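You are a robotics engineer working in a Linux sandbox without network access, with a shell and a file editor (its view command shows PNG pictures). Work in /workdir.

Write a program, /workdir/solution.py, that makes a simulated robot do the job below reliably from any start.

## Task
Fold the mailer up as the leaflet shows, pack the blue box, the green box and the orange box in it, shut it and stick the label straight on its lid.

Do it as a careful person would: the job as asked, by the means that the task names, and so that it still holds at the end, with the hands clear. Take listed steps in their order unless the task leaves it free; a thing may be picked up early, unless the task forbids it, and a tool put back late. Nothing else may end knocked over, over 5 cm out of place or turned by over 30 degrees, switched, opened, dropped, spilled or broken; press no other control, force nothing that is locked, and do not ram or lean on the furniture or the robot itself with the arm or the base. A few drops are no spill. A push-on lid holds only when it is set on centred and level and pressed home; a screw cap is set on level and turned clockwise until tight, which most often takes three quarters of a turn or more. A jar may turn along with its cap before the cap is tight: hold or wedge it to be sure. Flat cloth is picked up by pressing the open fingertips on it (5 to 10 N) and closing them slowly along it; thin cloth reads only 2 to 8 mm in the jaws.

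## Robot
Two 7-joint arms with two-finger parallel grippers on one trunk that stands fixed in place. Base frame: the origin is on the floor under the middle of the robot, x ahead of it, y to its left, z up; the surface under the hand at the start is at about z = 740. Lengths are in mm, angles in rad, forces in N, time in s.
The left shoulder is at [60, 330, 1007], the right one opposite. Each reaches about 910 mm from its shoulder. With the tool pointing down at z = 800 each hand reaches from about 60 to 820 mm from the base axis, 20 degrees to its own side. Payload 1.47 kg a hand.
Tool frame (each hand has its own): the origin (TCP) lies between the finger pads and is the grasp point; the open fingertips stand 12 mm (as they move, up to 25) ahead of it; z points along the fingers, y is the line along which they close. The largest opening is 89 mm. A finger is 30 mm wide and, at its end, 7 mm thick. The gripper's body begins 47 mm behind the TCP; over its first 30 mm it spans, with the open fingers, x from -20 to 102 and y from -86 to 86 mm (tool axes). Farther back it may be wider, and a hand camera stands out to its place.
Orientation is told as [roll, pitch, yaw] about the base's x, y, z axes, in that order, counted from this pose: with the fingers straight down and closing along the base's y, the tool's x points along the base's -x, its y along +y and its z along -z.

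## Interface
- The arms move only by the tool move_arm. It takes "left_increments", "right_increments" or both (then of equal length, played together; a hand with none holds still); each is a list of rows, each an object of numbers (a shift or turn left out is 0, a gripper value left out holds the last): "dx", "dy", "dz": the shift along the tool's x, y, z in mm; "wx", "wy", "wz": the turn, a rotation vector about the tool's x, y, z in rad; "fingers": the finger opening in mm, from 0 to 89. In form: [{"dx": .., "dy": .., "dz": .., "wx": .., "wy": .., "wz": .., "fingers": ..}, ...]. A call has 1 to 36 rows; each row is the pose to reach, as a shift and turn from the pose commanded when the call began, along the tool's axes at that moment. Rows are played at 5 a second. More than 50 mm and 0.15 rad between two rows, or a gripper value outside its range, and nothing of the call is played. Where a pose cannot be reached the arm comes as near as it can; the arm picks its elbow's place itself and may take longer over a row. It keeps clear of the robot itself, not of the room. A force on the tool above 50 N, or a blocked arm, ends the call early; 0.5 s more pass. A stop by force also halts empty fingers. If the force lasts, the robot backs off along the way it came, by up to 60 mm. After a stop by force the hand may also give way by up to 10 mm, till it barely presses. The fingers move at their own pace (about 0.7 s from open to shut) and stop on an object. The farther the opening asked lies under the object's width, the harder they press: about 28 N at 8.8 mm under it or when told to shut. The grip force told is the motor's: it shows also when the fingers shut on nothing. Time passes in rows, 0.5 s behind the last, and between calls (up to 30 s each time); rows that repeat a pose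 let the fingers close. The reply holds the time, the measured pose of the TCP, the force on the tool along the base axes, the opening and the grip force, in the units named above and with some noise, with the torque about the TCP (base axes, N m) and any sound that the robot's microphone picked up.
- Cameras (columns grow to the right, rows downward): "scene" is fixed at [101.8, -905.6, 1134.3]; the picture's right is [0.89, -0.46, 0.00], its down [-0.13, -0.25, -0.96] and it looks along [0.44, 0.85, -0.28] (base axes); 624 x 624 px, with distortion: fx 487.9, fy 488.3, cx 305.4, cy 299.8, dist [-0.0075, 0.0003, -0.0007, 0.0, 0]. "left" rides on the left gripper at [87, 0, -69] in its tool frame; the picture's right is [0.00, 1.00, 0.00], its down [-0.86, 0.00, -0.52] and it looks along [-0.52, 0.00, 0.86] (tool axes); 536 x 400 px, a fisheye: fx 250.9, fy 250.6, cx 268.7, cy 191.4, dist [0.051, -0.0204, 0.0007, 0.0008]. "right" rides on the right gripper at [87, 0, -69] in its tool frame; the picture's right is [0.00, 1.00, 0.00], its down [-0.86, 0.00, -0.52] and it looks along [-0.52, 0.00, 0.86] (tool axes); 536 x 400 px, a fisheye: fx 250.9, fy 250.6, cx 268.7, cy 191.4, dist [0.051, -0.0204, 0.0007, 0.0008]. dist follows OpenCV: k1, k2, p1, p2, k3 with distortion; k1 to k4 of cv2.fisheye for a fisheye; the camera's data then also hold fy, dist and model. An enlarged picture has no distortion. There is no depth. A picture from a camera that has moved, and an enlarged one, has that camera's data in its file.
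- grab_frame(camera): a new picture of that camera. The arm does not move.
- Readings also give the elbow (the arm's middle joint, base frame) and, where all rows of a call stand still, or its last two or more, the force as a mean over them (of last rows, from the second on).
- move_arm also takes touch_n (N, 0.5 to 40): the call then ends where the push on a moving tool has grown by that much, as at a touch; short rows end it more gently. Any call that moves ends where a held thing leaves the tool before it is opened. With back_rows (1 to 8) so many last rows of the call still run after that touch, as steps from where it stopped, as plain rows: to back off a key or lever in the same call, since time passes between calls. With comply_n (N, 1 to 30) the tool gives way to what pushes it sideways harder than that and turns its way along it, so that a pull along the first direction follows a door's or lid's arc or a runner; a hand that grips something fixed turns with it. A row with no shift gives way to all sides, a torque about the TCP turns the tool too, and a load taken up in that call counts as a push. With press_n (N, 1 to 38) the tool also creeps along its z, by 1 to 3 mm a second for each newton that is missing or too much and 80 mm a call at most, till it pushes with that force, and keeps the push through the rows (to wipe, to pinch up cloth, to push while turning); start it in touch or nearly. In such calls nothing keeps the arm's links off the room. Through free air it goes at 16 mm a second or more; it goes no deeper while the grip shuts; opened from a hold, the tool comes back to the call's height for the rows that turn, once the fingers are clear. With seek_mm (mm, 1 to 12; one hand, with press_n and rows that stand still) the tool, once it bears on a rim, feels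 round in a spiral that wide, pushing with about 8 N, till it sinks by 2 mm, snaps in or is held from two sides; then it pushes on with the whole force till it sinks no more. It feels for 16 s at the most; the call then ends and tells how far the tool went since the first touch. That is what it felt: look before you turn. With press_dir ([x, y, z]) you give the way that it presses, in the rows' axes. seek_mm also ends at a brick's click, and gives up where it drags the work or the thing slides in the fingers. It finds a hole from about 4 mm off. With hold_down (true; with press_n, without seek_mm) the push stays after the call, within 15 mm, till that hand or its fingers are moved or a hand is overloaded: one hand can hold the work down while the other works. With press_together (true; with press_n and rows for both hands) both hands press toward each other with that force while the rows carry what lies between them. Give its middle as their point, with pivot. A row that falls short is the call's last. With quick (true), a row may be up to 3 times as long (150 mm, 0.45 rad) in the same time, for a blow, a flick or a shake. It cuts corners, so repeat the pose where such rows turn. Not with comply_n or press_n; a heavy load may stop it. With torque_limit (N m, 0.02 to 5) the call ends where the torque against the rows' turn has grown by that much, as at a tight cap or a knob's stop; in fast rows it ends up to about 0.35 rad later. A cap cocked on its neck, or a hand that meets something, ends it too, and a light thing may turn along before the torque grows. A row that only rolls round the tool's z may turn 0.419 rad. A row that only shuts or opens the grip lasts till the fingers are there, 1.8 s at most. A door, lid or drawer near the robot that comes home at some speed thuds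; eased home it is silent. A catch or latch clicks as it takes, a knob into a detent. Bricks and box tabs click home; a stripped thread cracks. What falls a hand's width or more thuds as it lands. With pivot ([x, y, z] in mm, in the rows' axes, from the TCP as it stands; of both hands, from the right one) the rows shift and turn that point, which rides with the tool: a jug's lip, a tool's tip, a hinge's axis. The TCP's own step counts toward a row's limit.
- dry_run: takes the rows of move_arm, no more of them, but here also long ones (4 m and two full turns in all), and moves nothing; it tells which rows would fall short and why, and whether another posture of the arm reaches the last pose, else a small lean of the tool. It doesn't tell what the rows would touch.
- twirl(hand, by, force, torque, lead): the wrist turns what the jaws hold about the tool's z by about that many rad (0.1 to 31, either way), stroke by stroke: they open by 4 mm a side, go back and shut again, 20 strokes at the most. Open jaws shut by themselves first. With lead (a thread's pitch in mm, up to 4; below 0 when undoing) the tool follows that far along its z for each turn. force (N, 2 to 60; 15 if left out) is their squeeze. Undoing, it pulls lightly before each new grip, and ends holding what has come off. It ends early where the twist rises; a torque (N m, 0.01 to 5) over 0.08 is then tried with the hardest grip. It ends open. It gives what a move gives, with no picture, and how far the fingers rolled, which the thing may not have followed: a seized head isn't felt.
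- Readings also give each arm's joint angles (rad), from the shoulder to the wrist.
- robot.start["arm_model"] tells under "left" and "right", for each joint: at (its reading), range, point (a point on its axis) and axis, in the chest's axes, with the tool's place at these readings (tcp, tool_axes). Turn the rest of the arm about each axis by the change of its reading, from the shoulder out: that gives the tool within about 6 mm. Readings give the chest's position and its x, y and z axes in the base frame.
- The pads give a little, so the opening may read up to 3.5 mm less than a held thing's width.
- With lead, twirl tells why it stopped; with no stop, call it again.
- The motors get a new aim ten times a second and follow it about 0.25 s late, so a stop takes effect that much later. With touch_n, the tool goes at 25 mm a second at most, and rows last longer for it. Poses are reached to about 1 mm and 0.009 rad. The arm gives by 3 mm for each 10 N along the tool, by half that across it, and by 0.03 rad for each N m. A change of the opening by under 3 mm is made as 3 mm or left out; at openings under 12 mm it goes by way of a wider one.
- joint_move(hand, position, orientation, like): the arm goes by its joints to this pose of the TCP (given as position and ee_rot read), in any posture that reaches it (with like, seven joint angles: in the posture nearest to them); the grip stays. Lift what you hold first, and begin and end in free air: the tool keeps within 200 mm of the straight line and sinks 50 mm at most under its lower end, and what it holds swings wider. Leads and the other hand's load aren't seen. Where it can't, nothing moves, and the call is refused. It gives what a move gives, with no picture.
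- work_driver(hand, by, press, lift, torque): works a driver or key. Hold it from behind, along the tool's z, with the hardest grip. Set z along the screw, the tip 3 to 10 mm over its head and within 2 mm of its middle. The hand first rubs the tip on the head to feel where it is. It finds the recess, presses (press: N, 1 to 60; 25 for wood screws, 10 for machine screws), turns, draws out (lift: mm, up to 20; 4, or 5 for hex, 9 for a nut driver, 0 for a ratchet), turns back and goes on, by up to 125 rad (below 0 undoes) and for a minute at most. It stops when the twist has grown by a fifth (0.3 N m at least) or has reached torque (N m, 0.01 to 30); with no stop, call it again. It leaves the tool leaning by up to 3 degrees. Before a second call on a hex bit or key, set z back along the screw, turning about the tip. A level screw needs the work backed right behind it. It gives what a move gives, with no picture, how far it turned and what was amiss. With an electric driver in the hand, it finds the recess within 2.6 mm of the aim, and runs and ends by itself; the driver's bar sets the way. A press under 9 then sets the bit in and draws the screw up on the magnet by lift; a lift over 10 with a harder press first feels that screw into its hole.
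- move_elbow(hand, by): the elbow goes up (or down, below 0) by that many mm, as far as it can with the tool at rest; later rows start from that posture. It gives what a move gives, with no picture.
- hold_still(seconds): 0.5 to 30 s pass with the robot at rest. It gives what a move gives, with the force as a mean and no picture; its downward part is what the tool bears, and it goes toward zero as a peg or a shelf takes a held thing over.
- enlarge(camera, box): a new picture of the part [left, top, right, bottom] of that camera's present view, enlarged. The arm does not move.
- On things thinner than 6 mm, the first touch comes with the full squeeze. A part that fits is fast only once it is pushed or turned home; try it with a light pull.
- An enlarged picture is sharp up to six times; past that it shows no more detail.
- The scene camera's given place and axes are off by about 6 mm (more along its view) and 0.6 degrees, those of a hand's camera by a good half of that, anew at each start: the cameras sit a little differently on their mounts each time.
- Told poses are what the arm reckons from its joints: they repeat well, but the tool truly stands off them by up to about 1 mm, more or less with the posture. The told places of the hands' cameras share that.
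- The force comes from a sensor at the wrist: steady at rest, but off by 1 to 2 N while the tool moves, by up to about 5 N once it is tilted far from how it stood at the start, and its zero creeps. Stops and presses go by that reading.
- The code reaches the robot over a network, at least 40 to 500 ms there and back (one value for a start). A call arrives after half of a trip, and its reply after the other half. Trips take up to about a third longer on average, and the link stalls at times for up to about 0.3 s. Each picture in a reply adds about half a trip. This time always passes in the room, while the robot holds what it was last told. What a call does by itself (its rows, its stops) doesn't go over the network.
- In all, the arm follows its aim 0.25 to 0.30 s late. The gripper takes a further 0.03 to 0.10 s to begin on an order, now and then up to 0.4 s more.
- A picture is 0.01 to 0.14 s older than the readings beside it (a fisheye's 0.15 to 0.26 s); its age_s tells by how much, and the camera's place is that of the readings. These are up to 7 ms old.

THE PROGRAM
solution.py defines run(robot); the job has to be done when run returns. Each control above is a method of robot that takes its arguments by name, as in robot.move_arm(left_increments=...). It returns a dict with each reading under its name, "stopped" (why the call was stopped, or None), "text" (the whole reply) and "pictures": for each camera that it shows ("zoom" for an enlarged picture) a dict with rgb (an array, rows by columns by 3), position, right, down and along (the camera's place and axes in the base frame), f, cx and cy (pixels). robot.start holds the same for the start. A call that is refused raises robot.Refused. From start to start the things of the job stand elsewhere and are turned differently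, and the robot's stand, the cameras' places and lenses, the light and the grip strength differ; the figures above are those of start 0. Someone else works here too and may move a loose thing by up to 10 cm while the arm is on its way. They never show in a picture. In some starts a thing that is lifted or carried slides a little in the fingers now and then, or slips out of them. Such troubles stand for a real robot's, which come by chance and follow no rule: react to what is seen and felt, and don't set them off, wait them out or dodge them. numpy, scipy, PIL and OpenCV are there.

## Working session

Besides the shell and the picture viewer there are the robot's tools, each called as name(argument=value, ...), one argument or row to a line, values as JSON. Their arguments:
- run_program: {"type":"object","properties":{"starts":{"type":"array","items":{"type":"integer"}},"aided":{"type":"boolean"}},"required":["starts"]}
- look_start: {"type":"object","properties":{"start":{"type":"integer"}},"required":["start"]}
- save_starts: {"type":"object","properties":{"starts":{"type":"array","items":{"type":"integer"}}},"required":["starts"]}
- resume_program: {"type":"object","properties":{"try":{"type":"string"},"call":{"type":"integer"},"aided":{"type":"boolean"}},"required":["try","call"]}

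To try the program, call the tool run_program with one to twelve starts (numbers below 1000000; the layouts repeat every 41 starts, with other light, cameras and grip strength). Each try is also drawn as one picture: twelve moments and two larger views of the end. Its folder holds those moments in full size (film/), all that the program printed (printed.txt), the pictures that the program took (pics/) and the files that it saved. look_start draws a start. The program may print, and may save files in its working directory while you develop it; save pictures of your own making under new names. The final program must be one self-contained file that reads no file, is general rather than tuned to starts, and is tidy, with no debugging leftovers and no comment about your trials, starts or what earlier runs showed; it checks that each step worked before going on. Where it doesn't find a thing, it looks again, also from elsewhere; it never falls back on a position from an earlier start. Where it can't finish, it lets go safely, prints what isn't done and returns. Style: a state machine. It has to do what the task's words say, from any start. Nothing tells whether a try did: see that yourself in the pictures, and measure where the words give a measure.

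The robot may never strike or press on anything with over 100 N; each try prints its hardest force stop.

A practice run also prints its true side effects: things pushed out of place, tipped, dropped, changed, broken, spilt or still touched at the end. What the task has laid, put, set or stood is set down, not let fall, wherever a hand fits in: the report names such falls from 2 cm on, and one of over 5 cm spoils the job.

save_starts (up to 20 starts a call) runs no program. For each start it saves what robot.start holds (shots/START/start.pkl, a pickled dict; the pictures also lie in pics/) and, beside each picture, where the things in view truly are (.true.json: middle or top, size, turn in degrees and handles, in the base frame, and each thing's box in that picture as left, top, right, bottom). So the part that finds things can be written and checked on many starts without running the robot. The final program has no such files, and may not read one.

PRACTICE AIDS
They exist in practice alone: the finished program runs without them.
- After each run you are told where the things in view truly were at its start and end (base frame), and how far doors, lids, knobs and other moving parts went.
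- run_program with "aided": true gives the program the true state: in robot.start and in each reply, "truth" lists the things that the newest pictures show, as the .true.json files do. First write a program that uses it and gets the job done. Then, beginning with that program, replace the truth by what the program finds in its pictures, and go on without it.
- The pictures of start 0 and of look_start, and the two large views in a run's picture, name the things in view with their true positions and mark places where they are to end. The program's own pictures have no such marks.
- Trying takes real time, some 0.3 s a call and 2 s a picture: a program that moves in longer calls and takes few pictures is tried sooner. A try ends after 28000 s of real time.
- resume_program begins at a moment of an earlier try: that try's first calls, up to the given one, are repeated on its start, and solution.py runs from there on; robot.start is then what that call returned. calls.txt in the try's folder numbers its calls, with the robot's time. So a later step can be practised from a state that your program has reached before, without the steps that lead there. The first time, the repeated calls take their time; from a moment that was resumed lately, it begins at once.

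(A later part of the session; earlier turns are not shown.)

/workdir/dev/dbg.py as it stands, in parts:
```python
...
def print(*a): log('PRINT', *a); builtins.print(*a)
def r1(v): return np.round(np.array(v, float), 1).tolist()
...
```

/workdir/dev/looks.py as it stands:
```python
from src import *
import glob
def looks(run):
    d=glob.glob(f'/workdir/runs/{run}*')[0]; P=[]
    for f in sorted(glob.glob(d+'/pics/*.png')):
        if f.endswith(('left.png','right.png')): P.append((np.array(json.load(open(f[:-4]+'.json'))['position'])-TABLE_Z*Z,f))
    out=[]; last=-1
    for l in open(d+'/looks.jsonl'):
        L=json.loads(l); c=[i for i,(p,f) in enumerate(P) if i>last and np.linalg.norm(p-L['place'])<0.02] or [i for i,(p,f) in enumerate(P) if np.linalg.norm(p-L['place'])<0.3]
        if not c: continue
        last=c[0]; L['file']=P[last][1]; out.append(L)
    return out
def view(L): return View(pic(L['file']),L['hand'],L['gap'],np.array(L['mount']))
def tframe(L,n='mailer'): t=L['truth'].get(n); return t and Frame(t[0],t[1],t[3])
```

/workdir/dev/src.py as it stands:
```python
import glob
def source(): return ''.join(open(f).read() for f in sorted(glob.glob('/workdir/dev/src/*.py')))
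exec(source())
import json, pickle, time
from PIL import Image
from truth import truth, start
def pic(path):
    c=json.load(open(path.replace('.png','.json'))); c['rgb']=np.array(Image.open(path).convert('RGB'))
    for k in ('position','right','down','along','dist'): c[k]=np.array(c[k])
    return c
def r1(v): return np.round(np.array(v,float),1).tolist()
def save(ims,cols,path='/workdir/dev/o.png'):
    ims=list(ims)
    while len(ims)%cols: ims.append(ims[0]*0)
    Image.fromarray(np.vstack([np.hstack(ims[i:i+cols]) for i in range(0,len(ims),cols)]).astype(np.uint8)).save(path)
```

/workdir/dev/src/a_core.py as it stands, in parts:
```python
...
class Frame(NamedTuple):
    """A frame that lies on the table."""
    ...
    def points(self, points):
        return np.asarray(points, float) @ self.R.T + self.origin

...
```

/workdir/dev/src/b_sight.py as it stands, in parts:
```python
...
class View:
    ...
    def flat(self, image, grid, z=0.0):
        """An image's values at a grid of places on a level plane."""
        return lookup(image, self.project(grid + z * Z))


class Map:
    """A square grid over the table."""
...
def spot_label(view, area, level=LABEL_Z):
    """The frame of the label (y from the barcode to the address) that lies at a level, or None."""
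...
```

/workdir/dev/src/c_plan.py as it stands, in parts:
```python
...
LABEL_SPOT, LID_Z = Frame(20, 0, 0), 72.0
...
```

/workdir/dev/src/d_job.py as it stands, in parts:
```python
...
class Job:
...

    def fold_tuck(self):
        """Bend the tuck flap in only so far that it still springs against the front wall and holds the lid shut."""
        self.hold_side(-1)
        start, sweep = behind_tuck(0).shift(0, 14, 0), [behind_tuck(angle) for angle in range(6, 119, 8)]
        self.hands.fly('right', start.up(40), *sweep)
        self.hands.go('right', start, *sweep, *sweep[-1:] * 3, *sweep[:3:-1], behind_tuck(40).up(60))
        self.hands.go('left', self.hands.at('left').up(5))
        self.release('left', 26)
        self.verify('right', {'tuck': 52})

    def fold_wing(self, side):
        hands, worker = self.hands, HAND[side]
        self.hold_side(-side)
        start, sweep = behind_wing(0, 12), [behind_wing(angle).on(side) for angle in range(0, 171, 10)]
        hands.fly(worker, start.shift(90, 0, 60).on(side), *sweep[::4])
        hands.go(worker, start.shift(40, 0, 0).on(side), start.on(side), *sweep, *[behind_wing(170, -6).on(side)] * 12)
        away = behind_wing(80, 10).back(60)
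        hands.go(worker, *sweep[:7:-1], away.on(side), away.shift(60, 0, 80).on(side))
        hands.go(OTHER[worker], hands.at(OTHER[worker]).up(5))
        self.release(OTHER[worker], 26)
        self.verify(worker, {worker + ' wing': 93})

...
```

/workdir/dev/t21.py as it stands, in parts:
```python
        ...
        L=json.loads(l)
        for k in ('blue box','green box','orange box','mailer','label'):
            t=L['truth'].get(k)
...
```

```bash
cd /workdir/runs && grep -n -E "stick_label|REFUSED" 066_start8/trace.txt | head -24 | cut -c1-420; sed -n '/fold in the left wing/,$p' 066_start24/trace.txt | head -60 | cut -c1-190; grep -h -E "tuck flap|wing|shut the" 066_start{24,0,2,3}/log.txt | cut -c1-200
```

```text
579:#570 t1312 m stick_label:1620 l p[-415.1, -126.8, 340.0] F[1, 0, 0] g88.9/0 r* p[473.0, 39.5, 320.4] F[0, -1, 1] g88.9/0
580:#571 t1319 j stick_label:1620 l p[-415.1, -126.9, 340.0] F[0, 0, 0] g88.9/0 r* p[493.5, -44.0, 320.9] F[1, -1, 1] g88.9/0
581:#572 t1321 m stick_label:1620 l p[-415.2, -126.9, 340.0] F[0, 0, 0] g88.9/0 r* p[493.4, -43.4, 114.5] F[0, -1, 1] g19.5/0
582:#573 t1324 m stick_label:1621 l p[-415.2, -127.0, 340.0] F[0, 0, 0] g88.9/0 r* p[483.8, -5.8, 71.4] F[1, -1, 1] g19.5/0
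583:#574 t1326 m stick_label:1622 l p[-415.2, -127.0, 340.0] F[0, 0, 0] g88.9/0 r* p[482.7, -4.5, 76.8] F[0, 0, 5] g0.5/22
585:#576 t1332 m stick_label:1624 l p[-415.1, -126.9, 340.0] F[0, 0, 0] g88.9/0 r* p[489.4, -29.1, 175.8] F[0, -1, 1] g0.5/22
586:#577 t1335 m stick_label:1625 l p[-415.1, -126.9, 340.0] F[0, 0, 0] g88.9/0 r* p[490.2, -28.4, 319.7] F[0, -1, 1] g0.5/22
587:##   REFUSED #578 joint_move it found no way there; nothing moved
588:##   REFUSED #579 joint_move it found no way there; nothing moved
589:##   REFUSED #580 joint_move it found no way there; nothing moved
590:##   REFUSED #581 joint_move it found no way there; nothing moved
591:##   REFUSED #582 joint_move it found no way there; nothing moved
592:##   REFUSED #583 joint_move it found no way there; nothing moved
593:#584 t1339 m stick_label:1625 l p[-415.3, -127.0, 340.0] F[0, 0, 0] g88.9/0 r* p[322.9, -32.4, 319.4] F[1, -1, 1] g0.5/21 right hand out of reach, approached as far as the arm can: row 4 (row 4: joint 3, 5 at its end (1 is at the shoulder); short by 20.0 mm and 0.017 rad)
594:##   NOTE #584 move_arm stick_label:1625 ['right hand out of reach, approached as far as the arm can: row 4 (row 4: joint 3, 5 at its end (1 is at the shoulder); short by 20.0 mm and 0.017 rad)']
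599:##   REFUSED #588 joint_move it found no way there; nothing moved
600:##   REFUSED #589 joint_move it found no way there; nothing moved
601:##   REFUSED #590 joint_move it found no way there; nothing moved
602:##   REFUSED #591 joint_move it found no way there; nothing moved
603:##   REFUSED #592 joint_move it found no way there; nothing moved
604:##   REFUSED #593 joint_move it found no way there; nothing moved
## fold in the left wing #504-531 t1188 F14 fw=90 lbe=90 lfe=90 liw=89 llw=95 low=90 lwt=91 rlw=94 tf=51 [459, 29, -91]
#532 t1191 m look:1105 l* p[-94.6, -151.3, 319.6] F[0, 1, 0] g88.9/0 r p[480.4, -115.1, 339.9] F[0, -1, 0] g88.9/0
#533 t1197 j look:1105 l* p[-107.2, -20.4, 320.1] F[0, 0, 0] g88.9/0 r p[480.2, -115.0, 339.9] F[0, 0, 1] g88.9/0
#534 t1199 m look:1105 l* p[-107.1, -20.6, 305.1] F[0, 0, 0] g88.9/0 r p[480.3, -115.1, 339.9] F[0, -1, 0] g88.9/0
#535 t1200 m view:1099 l* p[-107.0, -20.7, 305.6] F[0, 0, 0] g88.9/0 r p[480.3, -115.0, 339.9] F[0, -1, 1] g88.9/0
## look #536 True 0.78 320 err [-0.3, 0.7, 0.3]  fw=90 lbe=90 lfe=90 liw=89 llw=95 low=90 lwt=91 rlw=94 tf=51
#537 t1202 m retire:1198 l* p[-106.6, -19.4, 319.6] F[0, 0, 0] g88.9/0 r p[480.7, -114.0, 339.9] F[0, 0, 0] g88.9/0
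#538 t1204 j retire:1198 l* p[-419.6, -124.8, 340.2] F[1, 0, -1] g88.9/0 r p[480.6, -114.0, 339.9] F[0, 0, 0] g88.9/0
#539 t1206 m retire:1198 l* p[-419.4, -124.7, 340.2] F[1, 0, -1] g88.9/0 r p[480.7, -114.0, 339.9] F[0, 0, 0] g88.9/0
#540 t1212 j shut:1567 l p[-419.4, -124.7, 340.1] F[0, 0, 0] g88.9/0 r* p[176.7, 22.0, 319.7] F[0, -1, 1] g88.9/0
#541 t1214 m shut:1567 l p[-419.4, -124.8, 340.1] F[1, 0, 0] g88.9/0 r* p[176.1, 21.1, 116.6] F[0, -1, 1] g29.6/0
#542 t1216 m shut:1568 l p[-419.7, -124.9, 340.1] F[0, 0, 0] g88.9/0 r* p[119.4, 22.6, 79.4] F[0, -2, 1] g29.6/0
#543 t1218 m shut:1569 l p[-419.4, -125.0, 340.3] F[0, 0, 0] g88.9/0 r* p[118.8, 22.6, 73.4] F[2, -5, 15] g31.9/6
#544 t1221 j shut:1574 l* p[-0.6, 40.8, 319.7] F[0, 0, 0] g88.9/0 r p[118.7, 22.9, 73.3] F[2, -4, 16] g31.9/6
#545 t1223 m shut:1574 l* p[0.5, 40.5, 251.4] F[0, 0, 0] g36.1/0 r p[118.7, 22.9, 73.3] F[2, -4, 15] g31.9/6
#546 t1227 m shut:1576 l* p[-0.1, 38.5, 188.0] F[1, 0, 3] g39.5/1 r p[118.6, 23.0, 73.3] F[1, -4, 15] g31.9/6
#547 t1231 m shut:1576 l* p[0.2, -36.0, 111.4] F[2, 1, 2] g44.8/4 r p[118.6, 23.1, 73.3] F[1, -4, 15] g31.9/6
#548 t1233 m shut:1576 l* p[0.3, -50.8, 90.8] F[0, -1, 2] g71.1/0 r p[118.6, 23.1, 73.3] F[1, -3, 15] g31.9/6
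#549 t1234 m shut:1577 l* p[-0.2, -51.5, 130.0] F[0, 0, 0] g71.1/0 r p[118.9, 23.3, 73.5] F[1, -4, 15] g31.9/6
#550 t1236 m shut:1578 l p[-0.3, -50.4, 130.8] F[0, 0, 0] g71.1/0 r* p[168.4, 22.7, 139.6] F[0, -2, 1] g29.6/0
#551 t1239 m shut:1579 l* p[-0.2, -50.5, 130.8] F[1, 0, 1] g0.0/22 r p[168.3, 22.6, 139.7] F[0, -2, 1] g29.6/0
#552 t1246 m shut:1580 l* p[1.3, -38.1, 175.0] F[1, 0, 0] g0.0/22 r p[168.3, 22.7, 139.7] F[0, -1, 1] g29.6/0
#553 t1248 m retire:1198 l p[0.8, -38.1, 175.2] F[0, 0, 0] g0.0/21 r* p[168.2, 22.6, 319.7] F[0, -1, 1] g29.6/0
#554 t1251 m retire:1198 l p[0.8, -38.1, 175.2] F[0, 0, 0] g0.0/22 r* p[480.1, -114.2, 340.1] F[0, -1, 0] g88.9/0
#555 t1253 m look:1105 l* p[-0.1, -37.9, 319.2] F[0, 0, 0] g0.0/23 r p[480.0, -114.1, 340.1] F[1, -1, 0] g88.9/0
#556 t1255 m look:1105 l* p[-183.3, 84.0, 256.1] F[0, 0, -1] g88.9/0 r p[480.5, -114.0, 339.8] F[1, -1, 0] g88.9/0
#557 t1256 m view:1099 l* p[-183.1, 83.9, 256.6] F[0, 0, 0] g88.9/0 r p[480.5, -114.1, 339.9] F[1, -1, 0] g88.9/0
## look #558 True 0.71 160 err [1.2, -1.2, -1.0]  bw=91 fw=91 lbe=90 lfe=90 liw=89 llw=94 low=90 lwt=90 lid=54 tf=31
## agree 0.43 of 1154
##   agree 0.43 of 1154
## agree -0.92 of 1528
##   agree -0.92 of 1528
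## agree -0.37 of 129
##   agree -0.37 of 129
#559 t1259 m look:1105 l* p[-184.6, 83.8, 320.5] F[0, 0, 0] g88.9/0 r p[479.6, -110.6, 339.8] F[1, -1, 0] g88.9/0
#560 t1261 m look:1105 l* p[-180.9, -50.2, 256.1] F[0, 0, 0] g88.9/0 r p[479.5, -110.6, 339.9] F[0, -1, 0] g88.9/0
#561 t1263 m view:1099 l* p[-180.8, -50.0, 256.4] F[1, 0, 0] g88.9/0 r p[479.5, -110.5, 339.9] F[0, -1, 0] g88.9/0
## look #562 True 0.63 225 err [-0.6, -0.7, -0.6]  bw=91 fw=91 lbe=90 lfe=90 liw=89 llw=94 low=90 lwt=90 lid=54 tf=31
## agree 0.98 of 2009
## agree -0.92 of 931
##   agree -0.92 of 931
## agree -0.98 of 45
##   agree -0.98 of 45
#563 t1265 m look:1105 l* p[-179.5, -49.0, 320.0] F[0, 0, -1] g88.9/0 r p[480.5, -114.0, 339.9] F[0, -1, 0] g88.9/0
#564 t1268 m look:1105 l* p[-94.7, -149.2, 256.3] F[0, 0, 0] g88.9/0 r p[480.6, -114.1, 339.8] F[0, -1, 0] g88.9/0
#565 t1269 m view:1099 l* p[-94.7, -149.1, 256.6] F[0, 0, 0] g88.9/0 r p[480.6, -114.1, 339.9] F[0, -1, 0] g88.9/0
## look #566 True 0.81 250 err [-1.3, 0.0, -0.7]  fw=91 lbe=90 lfe=90 liw=89 llw=94 low=90 lwt=90 lid=54 rlw=94 tf=31
## agree 1.00 of 3372
## agree -0.87 of 307
##   agree -0.87 of 307
## agree -0.75 of 3
##   agree -0.75 of 3
## shut the lid #531-567 t1269 F16 fw=91 lbe=90 lfe=90 liw=89 llw=94 low=90 lwt=90 lid=54 rlw=94 tf=31 [460, 29, -90]
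## PRINT Trying to shut the lid: the fold has not taken.
#568 t1271 m let_go:1228 l p[-93.9, -149.9, 256.6] F[0, 0, 0] g88.9/0 r* p[481.4, -114.8, 339.9] F[0, -1, 0] g88.9/0
#569 t1273 m let_go:1228 l* p[-94.3, -150.1, 320.2] F[0, 0, 0] g88.9/0 r p[481.3, -114.8, 339.9] F[0, -1, 0] g88.9/0
#570 t1277 j look:1105 l* p[-107.1, -20.1, 320.1] F[1, 0, 0] g88.9/0 r p[481.4, -114.8, 339.8] F[0, 0, 0] g88.9/0
#571 t1278 m look:1105 l* p[-107.4, -20.3, 305.8] F[0, 0, 0] g88.9/0 r p[481.4, -114.8, 339.9] F[0, -1, 0] g88.9/0
#572 t1280 m view:1099 l* p[-107.4, -20.3, 305.9] F[0, 0, 0] g88.9/0 r p[481.4, -114.8, 339.9] F[0, -1, 0] g88.9/0
## look #573 True 0.54 57 err [-4.0, -53.2, -2.2]  fw=91 lbe=90 lfe=90 liw=89 llw=94 low=90 lwt=90 lid=54 rlw=94 tf=31
wall and the tuck flap #72-110 t238 F25 fw=82 [513, -38, -95]
wall and the tuck flap #110-127 t274 F1 fw=82 [407, 92, -89]
wall and the tuck flap #127-161 t347 F26 fw=82 [405, 90, -88]
fold in the tuck flap #453-478 t1059 F15 fw=90 lwt=88 rfe=90 riw=92 row=90 rwt=88 tf=52 [459, 29, -90]
fold in the right wing #478-504 t1121 F26 fw=90 lwt=92 rbe=90 rfe=90 riw=92 rlw=94 row=90 rwt=88 tf=51 [458, 28, -90]
fold in the left wing #504-531 t1188 F14 fw=90 lbe=90 lfe=90 liw=89 llw=95 low=90 lwt=91 rlw=94 tf=51 [459, 29, -91]
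shut the lid #531-567 t1269 F16 fw=91 lbe=90 lfe=90 liw=89 llw=94 low=90 lwt=90 lid=54 rlw=94 tf=31 [460, 29, -90]
PRINT Trying to shut the lid: the fold has not taken.
shut the lid #569-603 t1344 F15 fw=91 lbe=90 lfe=90 liw=90 llw=94 low=90 lwt=90 lid=54 rlw=94 tf=44 [460, 29, -90]
PRINT Trying to shut the lid: the fold has not taken.
shut the lid #605-642 t1435 F17 bw=91 fw=91 lbe=90 lfe=90 liw=90 llw=94 low=90 lwt=90 lid=54 tf=44 [470, 38, -93]
wall and the tuck flap #86-122 t246 F26 fw=82 [548, 49, -74]
wall and the tuck flap #122-138 t277 F1 fw=82 [409, 136, -91]
wall and the tuck flap #138-171 t344 F26 fw=82 [407, 133, -90]
fold in the tuck flap #470-498 t1051 F11 fw=89 lwt=90 rfe=90 riw=95 row=90 rwt=85 tf=51 [459, 28, -90]
fold in the right wing #498-526 t1120 F13 fw=90 lwt=89 rbe=90 rfe=90 riw=95 rlw=96 row=90 rwt=85 tf=51 [459, 25, -90]
fold in the left wing #526-551 t1180 F13 fw=90 lbe=89 lfe=90 liw=91 llw=95 low=90 lwt=89 rlw=96 tf=51 [459, 26, -90]
shut the lid #551-579 t1244 F15 bw=91 fw=89 lbe=90 lfe=90 liw=91 llw=95 low=90 lwt=88 lid=92 tf=88 [459, 26, -90]
wall and the tuck flap #72-107 t232 F28 fw=82 [399, 21, -95]
wall and the tuck flap #107-125 t267 F1 fw=82 [405, 184, -89]
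wall and the tuck flap #125-161 t347 F26 fw=82 [404, 183, -88]
fold in the tuck flap #464-491 t1099 F11 fw=90 lwt=88 rfe=90 riw=98 row=90 rwt=82 tf=50 [458, 27, -90]
fold in the right wing #491-519 t1172 F13 fw=90 lwt=87 rbe=90 rfe=90 riw=98 rlw=95 row=90 rwt=81 tf=50 [458, 27, -91]
fold in the left wing #519-544 t1232 F13 fw=90 lbe=90 lfe=90 liw=93 llw=94 low=90 lwt=87 rlw=95 tf=50 [458, 28, -91]
shut the lid #544-572 t1301 F15 bw=91 fw=89 lbe=90 lfe=90 liw=93 llw=94 low=90 lwt=86 lid=92 tf=88 [458, 29, -91]
wall and the tuck flap #88-123 t240 F28 fw=82 [379, -86, -112]
wall and the tuck flap #123-141 t276 F1 fw=82 [413, 94, -91]
wall and the tuck flap #141-164 t320 F25 fw=82 tf=22 [412, 91, -90]
PRINT Trying to fold the front wall and the tuck flap: the left hand cannot reach.
wall and the tuck flap #169-201 t393 F25 fw=82 [412, 91, -90]
fold in the tuck flap #498-523 t1046 F20 fw=89 lwt=91 rfe=90 riw=93 row=90 rwt=87 tf=50 [457, 32, -90]
fold in the right wing #523-549 t1105 F28 fw=90 lwt=93 rbe=90 rfe=90 riw=93 rlw=93 row=90 rwt=86 tf=50 [457, 32, -90]
fold in the left wing #549-576 t1166 F13 fw=90 lbe=90 lfe=90 liw=87 llw=95 low=90 lwt=92 rlw=93 tf=50 [457, 32, -90]
shut the lid #576-605 t1232 F16 bw=91 fw=89 lbe=90 lfe=90 liw=88 llw=95 low=90 lwt=92 lid=92 tf=88 [457, 33, -90]
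```

```bash
cd /workdir/runs && sed -n '568,580p' 066_start8/calls.txt | cut -c1-300; for s in 0 2 3 5 6 7 8 10 21 24; do grep -m3 "shut:1576" 066_start$s/trace.txt | sed -E 's/.*l\* p(.*) r p.*/\1/' | tr '\n' '|'; echo; done; grep -c "j stick_label:1625" 066_*/trace.txt | tr '\n' ' '; grep -A3 "inspect" 066_start5/trace.txt | tail -12 | cut -c1-150
```

```text
568 1307.6 s move_arm
569 1308.0 s grab_frame
570 1312.5 s move_arm
571 1319.1 s joint_move
572 1321.3 s move_arm
573 1323.7 s move_arm
574 1325.5 s move_arm
575 1327.0 s move_arm
576 1332.4 s move_arm
577 1335.2 s move_arm
578 1338.9 s move_arm
579 1339.1 s enlarge
580 1340.5 s move_arm
[-0.0, 38.9, 187.9] F[0, -1, 3] g40.0/1|[0.6, -36.7, 111.0] F[1, 0, 2] g44.9/4|[0.3, -50.8, 91.8] F[-1, 0, 2] g70.4/1|
[-0.0, 39.0, 188.1] F[0, -1, 3] g40.1/1|[0.9, -36.7, 112.8] F[0, -1, 3] g43.2/3|[-0.3, -50.7, 92.3] F[0, 1, 1] g70.1/1|
[0.4, 38.3, 188.2] F[0, 1, 4] g39.2/1|[1.1, -37.3, 112.5] F[0, 0, 4] g43.6/4|[0.8, -51.7, 92.3] F[-1, 2, 2] g70.0/1|
[0.4, 39.7, 187.8] F[-1, 0, 5] g39.3/0|[0.0, -36.0, 111.3] F[0, 0, 3] g43.9/4|[0.2, -50.1, 91.7] F[0, 1, 3] g70.5/1|
[0.4, 38.7, 187.7] F[0, 1, 4] g39.1/2|[0.8, -36.9, 112.7] F[0, -1, 4] g43.7/2|[0.9, -51.6, 92.4] F[-1, 1, 3] g70.8/1|
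[0.4, 39.8, 187.7] F[0, 0, 3] g39.1/1|[0.7, -36.6, 110.9] F[1, -1, 3] g43.9/3|[0.6, -50.7, 91.0] F[1, 2, 2] g69.9/1|
[0.5, 39.1, 187.9] F[0, -1, 4] g39.3/1|[0.6, -36.7, 112.6] F[2, -1, 3] g43.9/4|[0.4, -51.0, 92.5] F[0, 0, 2] g70.5/1|
[0.1, 38.6, 188.0] F[-1, -1, 3] g40.0/1|[0.1, -36.9, 112.2] F[1, -1, 3] g43.5/3|[-0.1, -51.0, 91.7] F[0, 1, 2] g70.7/1|
[-0.7, 38.5, 187.4] F[0, -1, 4] g39.6/1|[-0.6, -36.8, 111.4] F[-1, -1, 2] g42.8/4|[0.3, -51.1, 91.6] F[-1, -1, 2] g69.5/0|
[-0.1, 38.5, 188.0] F[1, 0, 3] g39.5/1|[0.2, -36.0, 111.4] F[2, 1, 2] g44.8/4|[0.3, -50.8, 90.8] F[0, -1, 2] g71.1/0|
066_start0/trace.txt:1 066_start1/trace.txt:0 066_start10/trace.txt:0 066_start2/trace.txt:0 066_start21/trace.txt:1 066_start24/trace.txt:0 066_start3/trace.txt:1 066_start5/trace.txt:1 066_start6/trace.txt:0 066_start7/trace.txt:0 066_start8/trace.txt:0 066_start9/trace.txt:0 ## inspect the label #645-660 t1678 F2 lwt=88 [458, 28, -90]
## END t1678 #660 {'blue': [45, 2, 11, 92], 'green': [-47, 1, 11, 90], 'orange': [-1, 2, 11, -89], 'label': [19, -1, 72, -1]}
```

```bash
cd /workdir/runs && grep -E "^#16[2-3] " 066_start3/trace.txt | cut -c1-330;  grep -E "^#(140|141|167|168|19[4-9]|20[0-3]) .*fold:13(58|63|64)" 066_start5/trace.txt | cut -c1-250; grep -E "^#584|^#649" 066_start8/trace.txt | cut -c1-400; cd ../dev; cat > t22.py <<'E'
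from looks import *
for run in sorted(glob.glob('/workdir/runs/066_*')):
  for L in looks(run.split('/')[-1]+'$'[:0]) if 0 else []: pass
for s in (5,0,2,3,6,7,10,21):
  for L in looks('066_start%d'%s):
    if L['by'][:2]==['inspect','look']:
        v=view(L); m=Frame(*L['guess']); f=spot_label(v,Map(m.x-130,m.x+130,m.y-130,m.y+130,2),LID_Z); print(s,L['file'][-14:],f and r1(f),r1(L['truth']['label']), r1(v.level))
E
sed -i "s#d=glob.glob(f'/workdir/runs/{run}\*')\[0\]#d='/workdir/runs/'+run#" looks.py; python t22.py
```

```text
#162 t318 m fold:1359 l* p[-31.3, 224.2, 75.6] F[-1, 6, 2] g71.3/3 r p[46.2, 152.7, 29.1] F[1, -7, 24] g0.0/20
#163 t320 m fold:1363 l* p[-29.8, 299.2, 74.6] F[0, 1, -1] g0.0/22 r p[46.2, 152.8, 29.1] F[1, -7, 24] g0.0/20 left hand out of reach, approached as far as the arm can: row 5 (row 5: the arm is stretched; short by 4.0 mm and 0.0 rad)
#141 t355 m fold:1363 l* p[-29.4, 295.5, 75.7] F[0, 0, 0] g0.0/23 r p[45.4, 153.8, 29.7] F[0, -5, 25] g0.0/22 left hand out of reach, approached as far as the arm can: row 5 (row 5: the arm is stretched; short by 8.0 mm and 0.0 rad)
#168 t417 m fold:1363 l* p[-29.8, 298.1, 75.2] F[0, 1, 0] g0.0/16 r p[46.6, 153.7, 29.7] F[0, -5, 25] g0.0/22 left hand out of reach, approached as far as the arm can: row 5 (row 5: the arm is stretched; short by 6.0 mm and 0.0 rad)
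#194 t480 m fold:1363 l* p[-30.4, 302.8, 28.5] F[0, 1, 1] g0.0/22 r p[46.0, 154.4, 29.6] F[1, -5, 25] g0.0/23
#195 t484 m fold:1364 l* p[-30.6, 210.8, 67.9] F[-1, 3, 1] g0.0/22 r p[46.0, 154.4, 29.6] F[1, -5, 25] g0.0/22
#584 t1339 m stick_label:1625 l p[-415.3, -127.0, 340.0] F[0, 0, 0] g88.9/0 r* p[322.9, -32.4, 319.4] F[1, -1, 1] g0.5/21 right hand out of reach, approached as far as the arm can: row 4 (row 4: joint 3, 5 at its end (1 is at the shoulder); short by 20.0 mm and 0.017 rad)
#649 t1466 m look:1105 l p[-415.2, -126.5, 339.8] F[1, -1, 0] g88.9/0 r* p[37.9, 92.4, 279.5] F[0, -1, 1] g88.9/0 right hand out of reach, approached as far as the arm can: row 3 (row 3: the arm is stretched; short by 11.0 mm and 0.0 rad)
5 s/717_left.png [457.6, 8.9, 88.6] [457.0, 9.0, 812.0, -91.0] 89.4
0 s/685_left.png [458.9, 4.8, -91.1] [458.0, 5.0, 812.0, -91.0] 89.4
2 s/680_left.png [456.4, 9.0, -92.2] [456.0, 8.0, 812.0, -92.0] 96.6
3 s/714_left.png [458.5, 12.9, -91.6] [457.0, 13.0, 812.0, -91.0] 101.5
6 s/669_left.png [457.7, 10.6, -91.2] [458.0, 10.0, 812.0, -91.0] 88.4
7 s/700_left.png [459.9, 7.3, -92.2] [460.0, 8.0, 812.0, -92.0] 81.8
10 s/665_left.png [464.7, 7.9, -91.5] [464.0, 9.0, 812.0, -91.0] 108.4
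21 s/679_left.png [456.5, 9.6, -91.4] [455.0, 10.0, 812.0, -91.0] 95.0
```

```bash
cd /workdir/runs && for s in 0 2 3 5 6 7 8 10 21; do grep -h "^## agree" 066_start$s/trace.txt | awk '{printf "%s/%s ", $3, $5}'; echo; done; grep -h "'back'" 066_*/log.txt | cut -c1-200; grep -h "^## look" 066_*/trace.txt | awk '{print $5,$6}' | sort -n | head -20 | tr '\n' ';'
```

```text
1.00/636 1.00/487 0.99/79 0.99/71 0.98/52 0.98/52 0.99/1684 0.85/630 0.87/619 1.00/1229 1.00/1524 0.99/83 
1.00/635 0.99/488 0.99/79 0.99/70 0.98/50 0.98/54 1.00/1679 0.82/622 0.79/621 1.00/1205 1.00/1510 0.99/121 
1.00/636 0.96/485 0.99/79 0.99/71 0.98/52 0.98/51 0.99/1484 0.80/638 0.78/620 1.00/1207 1.00/1528 0.99/85 
1.00/636 0.99/484 0.99/79 0.99/71 0.98/49 0.98/51 0.99/1545 0.85/646 0.88/629 1.00/1247 1.00/1518 0.99/80 
1.00/627 1.00/489 0.99/79 0.99/70 0.98/49 0.98/55 0.99/1753 0.88/641 0.82/618 1.00/1224 1.00/1480 0.99/82 
1.00/636 0.99/486 0.99/79 0.99/71 0.98/51 0.98/50 1.00/1612 0.85/627 0.87/614 1.00/1226 1.00/1508 0.99/121 
1.00/636 1.00/484 0.99/79 0.99/71 0.98/52 0.98/48 0.99/1611 0.73/654 0.87/630 1.00/1197 1.00/1523 0.99/126 
1.00/300 1.00/636 0.99/79 0.99/71 0.98/48 0.98/55 0.99/1605 0.85/634 0.81/639 1.00/1246 1.00/1526 0.99/80 
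1.00/636 0.99/485 0.99/79 0.99/71 0.98/48 0.98/52 0.99/1684 0.82/642 0.79/614 1.00/1311 1.00/1534 0.99/93 
  look #324 True 0.77 208 [-0.4, 0.7, 0.2] {'back': 43, 'lid': -2, 'tuck': 11} bw=40 fw=90 lbe=93 lfe=89 rbe=93 rfe=88
  look #308 True 0.75 205 [0.1, 1.7, 0.2] {'back': 45, 'lid': -2, 'tuck': 12} bw=42 fw=91 lbe=94 lfe=90 rbe=95 rfe=88
  look #287 True 0.76 206 [-0.0, 0.4, -0.3] {'back': 43, 'lid': -1, 'tuck': 14} bw=40 fw=91 lbe=94 lfe=90 rbe=93 rfe=88
  look #317 True 0.76 207 [-1.6, -0.6, -0.1] {'back': 42, 'lid': 0, 'tuck': 11} bw=40 fw=91 lbe=93 lfe=88 rbe=94 rfe=89
  look #327 True 0.77 207 [-0.9, 0.6, -0.1] {'back': 42, 'lid': 1, 'tuck': 11} bw=41 fw=91 lbe=92 lfe=87 rbe=94 rfe=90
  look #314 True 0.75 208 [-0.5, 0.9, 0.4] {'back': 44, 'lid': -1, 'tuck': 10} bw=42 fw=91 lbe=94 lfe=88 rbe=94 rfe=87
  look #352 True 0.73 201 [-0.7, 0.4, 0.3] {'back': 44, 'lid': -1, 'tuck': 14} bw=42 fw=91 lbe=92 lfe=87 rbe=93 rfe=88
  look #357 True 0.76 201 [-2.1, 0.6, 0.5] {'back': 43, 'lid': -1, 'tuck': 13} bw=41 fw=91 lbe=94 lfe=89 rbe=95 rfe=90
  look #312 True 0.75 204 [-1.3, 0.4, -0.3] {'back': 44, 'lid': -1, 'tuck': 11} bw=42 fw=91 lbe=94 lfe=89 rbe=94 rfe=88
  look #306 True 0.76 204 [0.1, 0.4, 0.1] {'back': 44, 'lid': -1, 'tuck': 12} bw=42 fw=90 lbe=93 lfe=88 rbe=94 rfe=88
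  look #307 True 0.75 206 [-1.9, 1.4, -0.1] {'back': 47, 'lid': -3, 'tuck': 12} bw=42 fw=91 lbe=93 lfe=90 rbe=94 rfe=87
  look #318 True 0.77 202 [0.2, 1.0, 0.2] {'back': 46, 'lid': -4, 'tuck': 12} bw=42 fw=91 lbe=94 lfe=88 rbe=94 rfe=89
0.52 69;0.54 57;0.56 29;0.57 282;0.57 51;0.58 273;0.58 283;0.60 209;0.60 284;0.61 147;0.61 148;0.61 265;0.62 147;0.62 285;0.62 286;0.63 146;0.63 185;0.63 215;0.63 225;0.63 281;
```

```bash
cd /workdir/dev && cat > t23.py <<'E'
from looks import *
ims=[]
for s in (0,3,10,21):
  Ls=[L for L in looks('066_start%d'%s) if 'orange box' in L['truth'] and L['truth']['orange box'][2]==751 and L['by'][0] in('fold_tuck','fold_wing')]
  for L in Ls[:2]:
    v=view(L); m=tframe(L); rgb=pic(L['file'])['rgb']; A=Map(-110,110,-70,70,0.7); G=m.points(A.grid)
    top=np.stack([v.flat(rgb[...,c],G,19) for c in range(3)],-1)
    f=lambda im:np.clip(128+200*np.repeat(v.flat(im,G,19)[...,None],3,-1),0,255)
    ims+=[top[::-1],f(v.red)[::-1],f(v.blue)[::-1]]
save(ims[:18],3)
E
python t23.py
```

```text
(no output)
```

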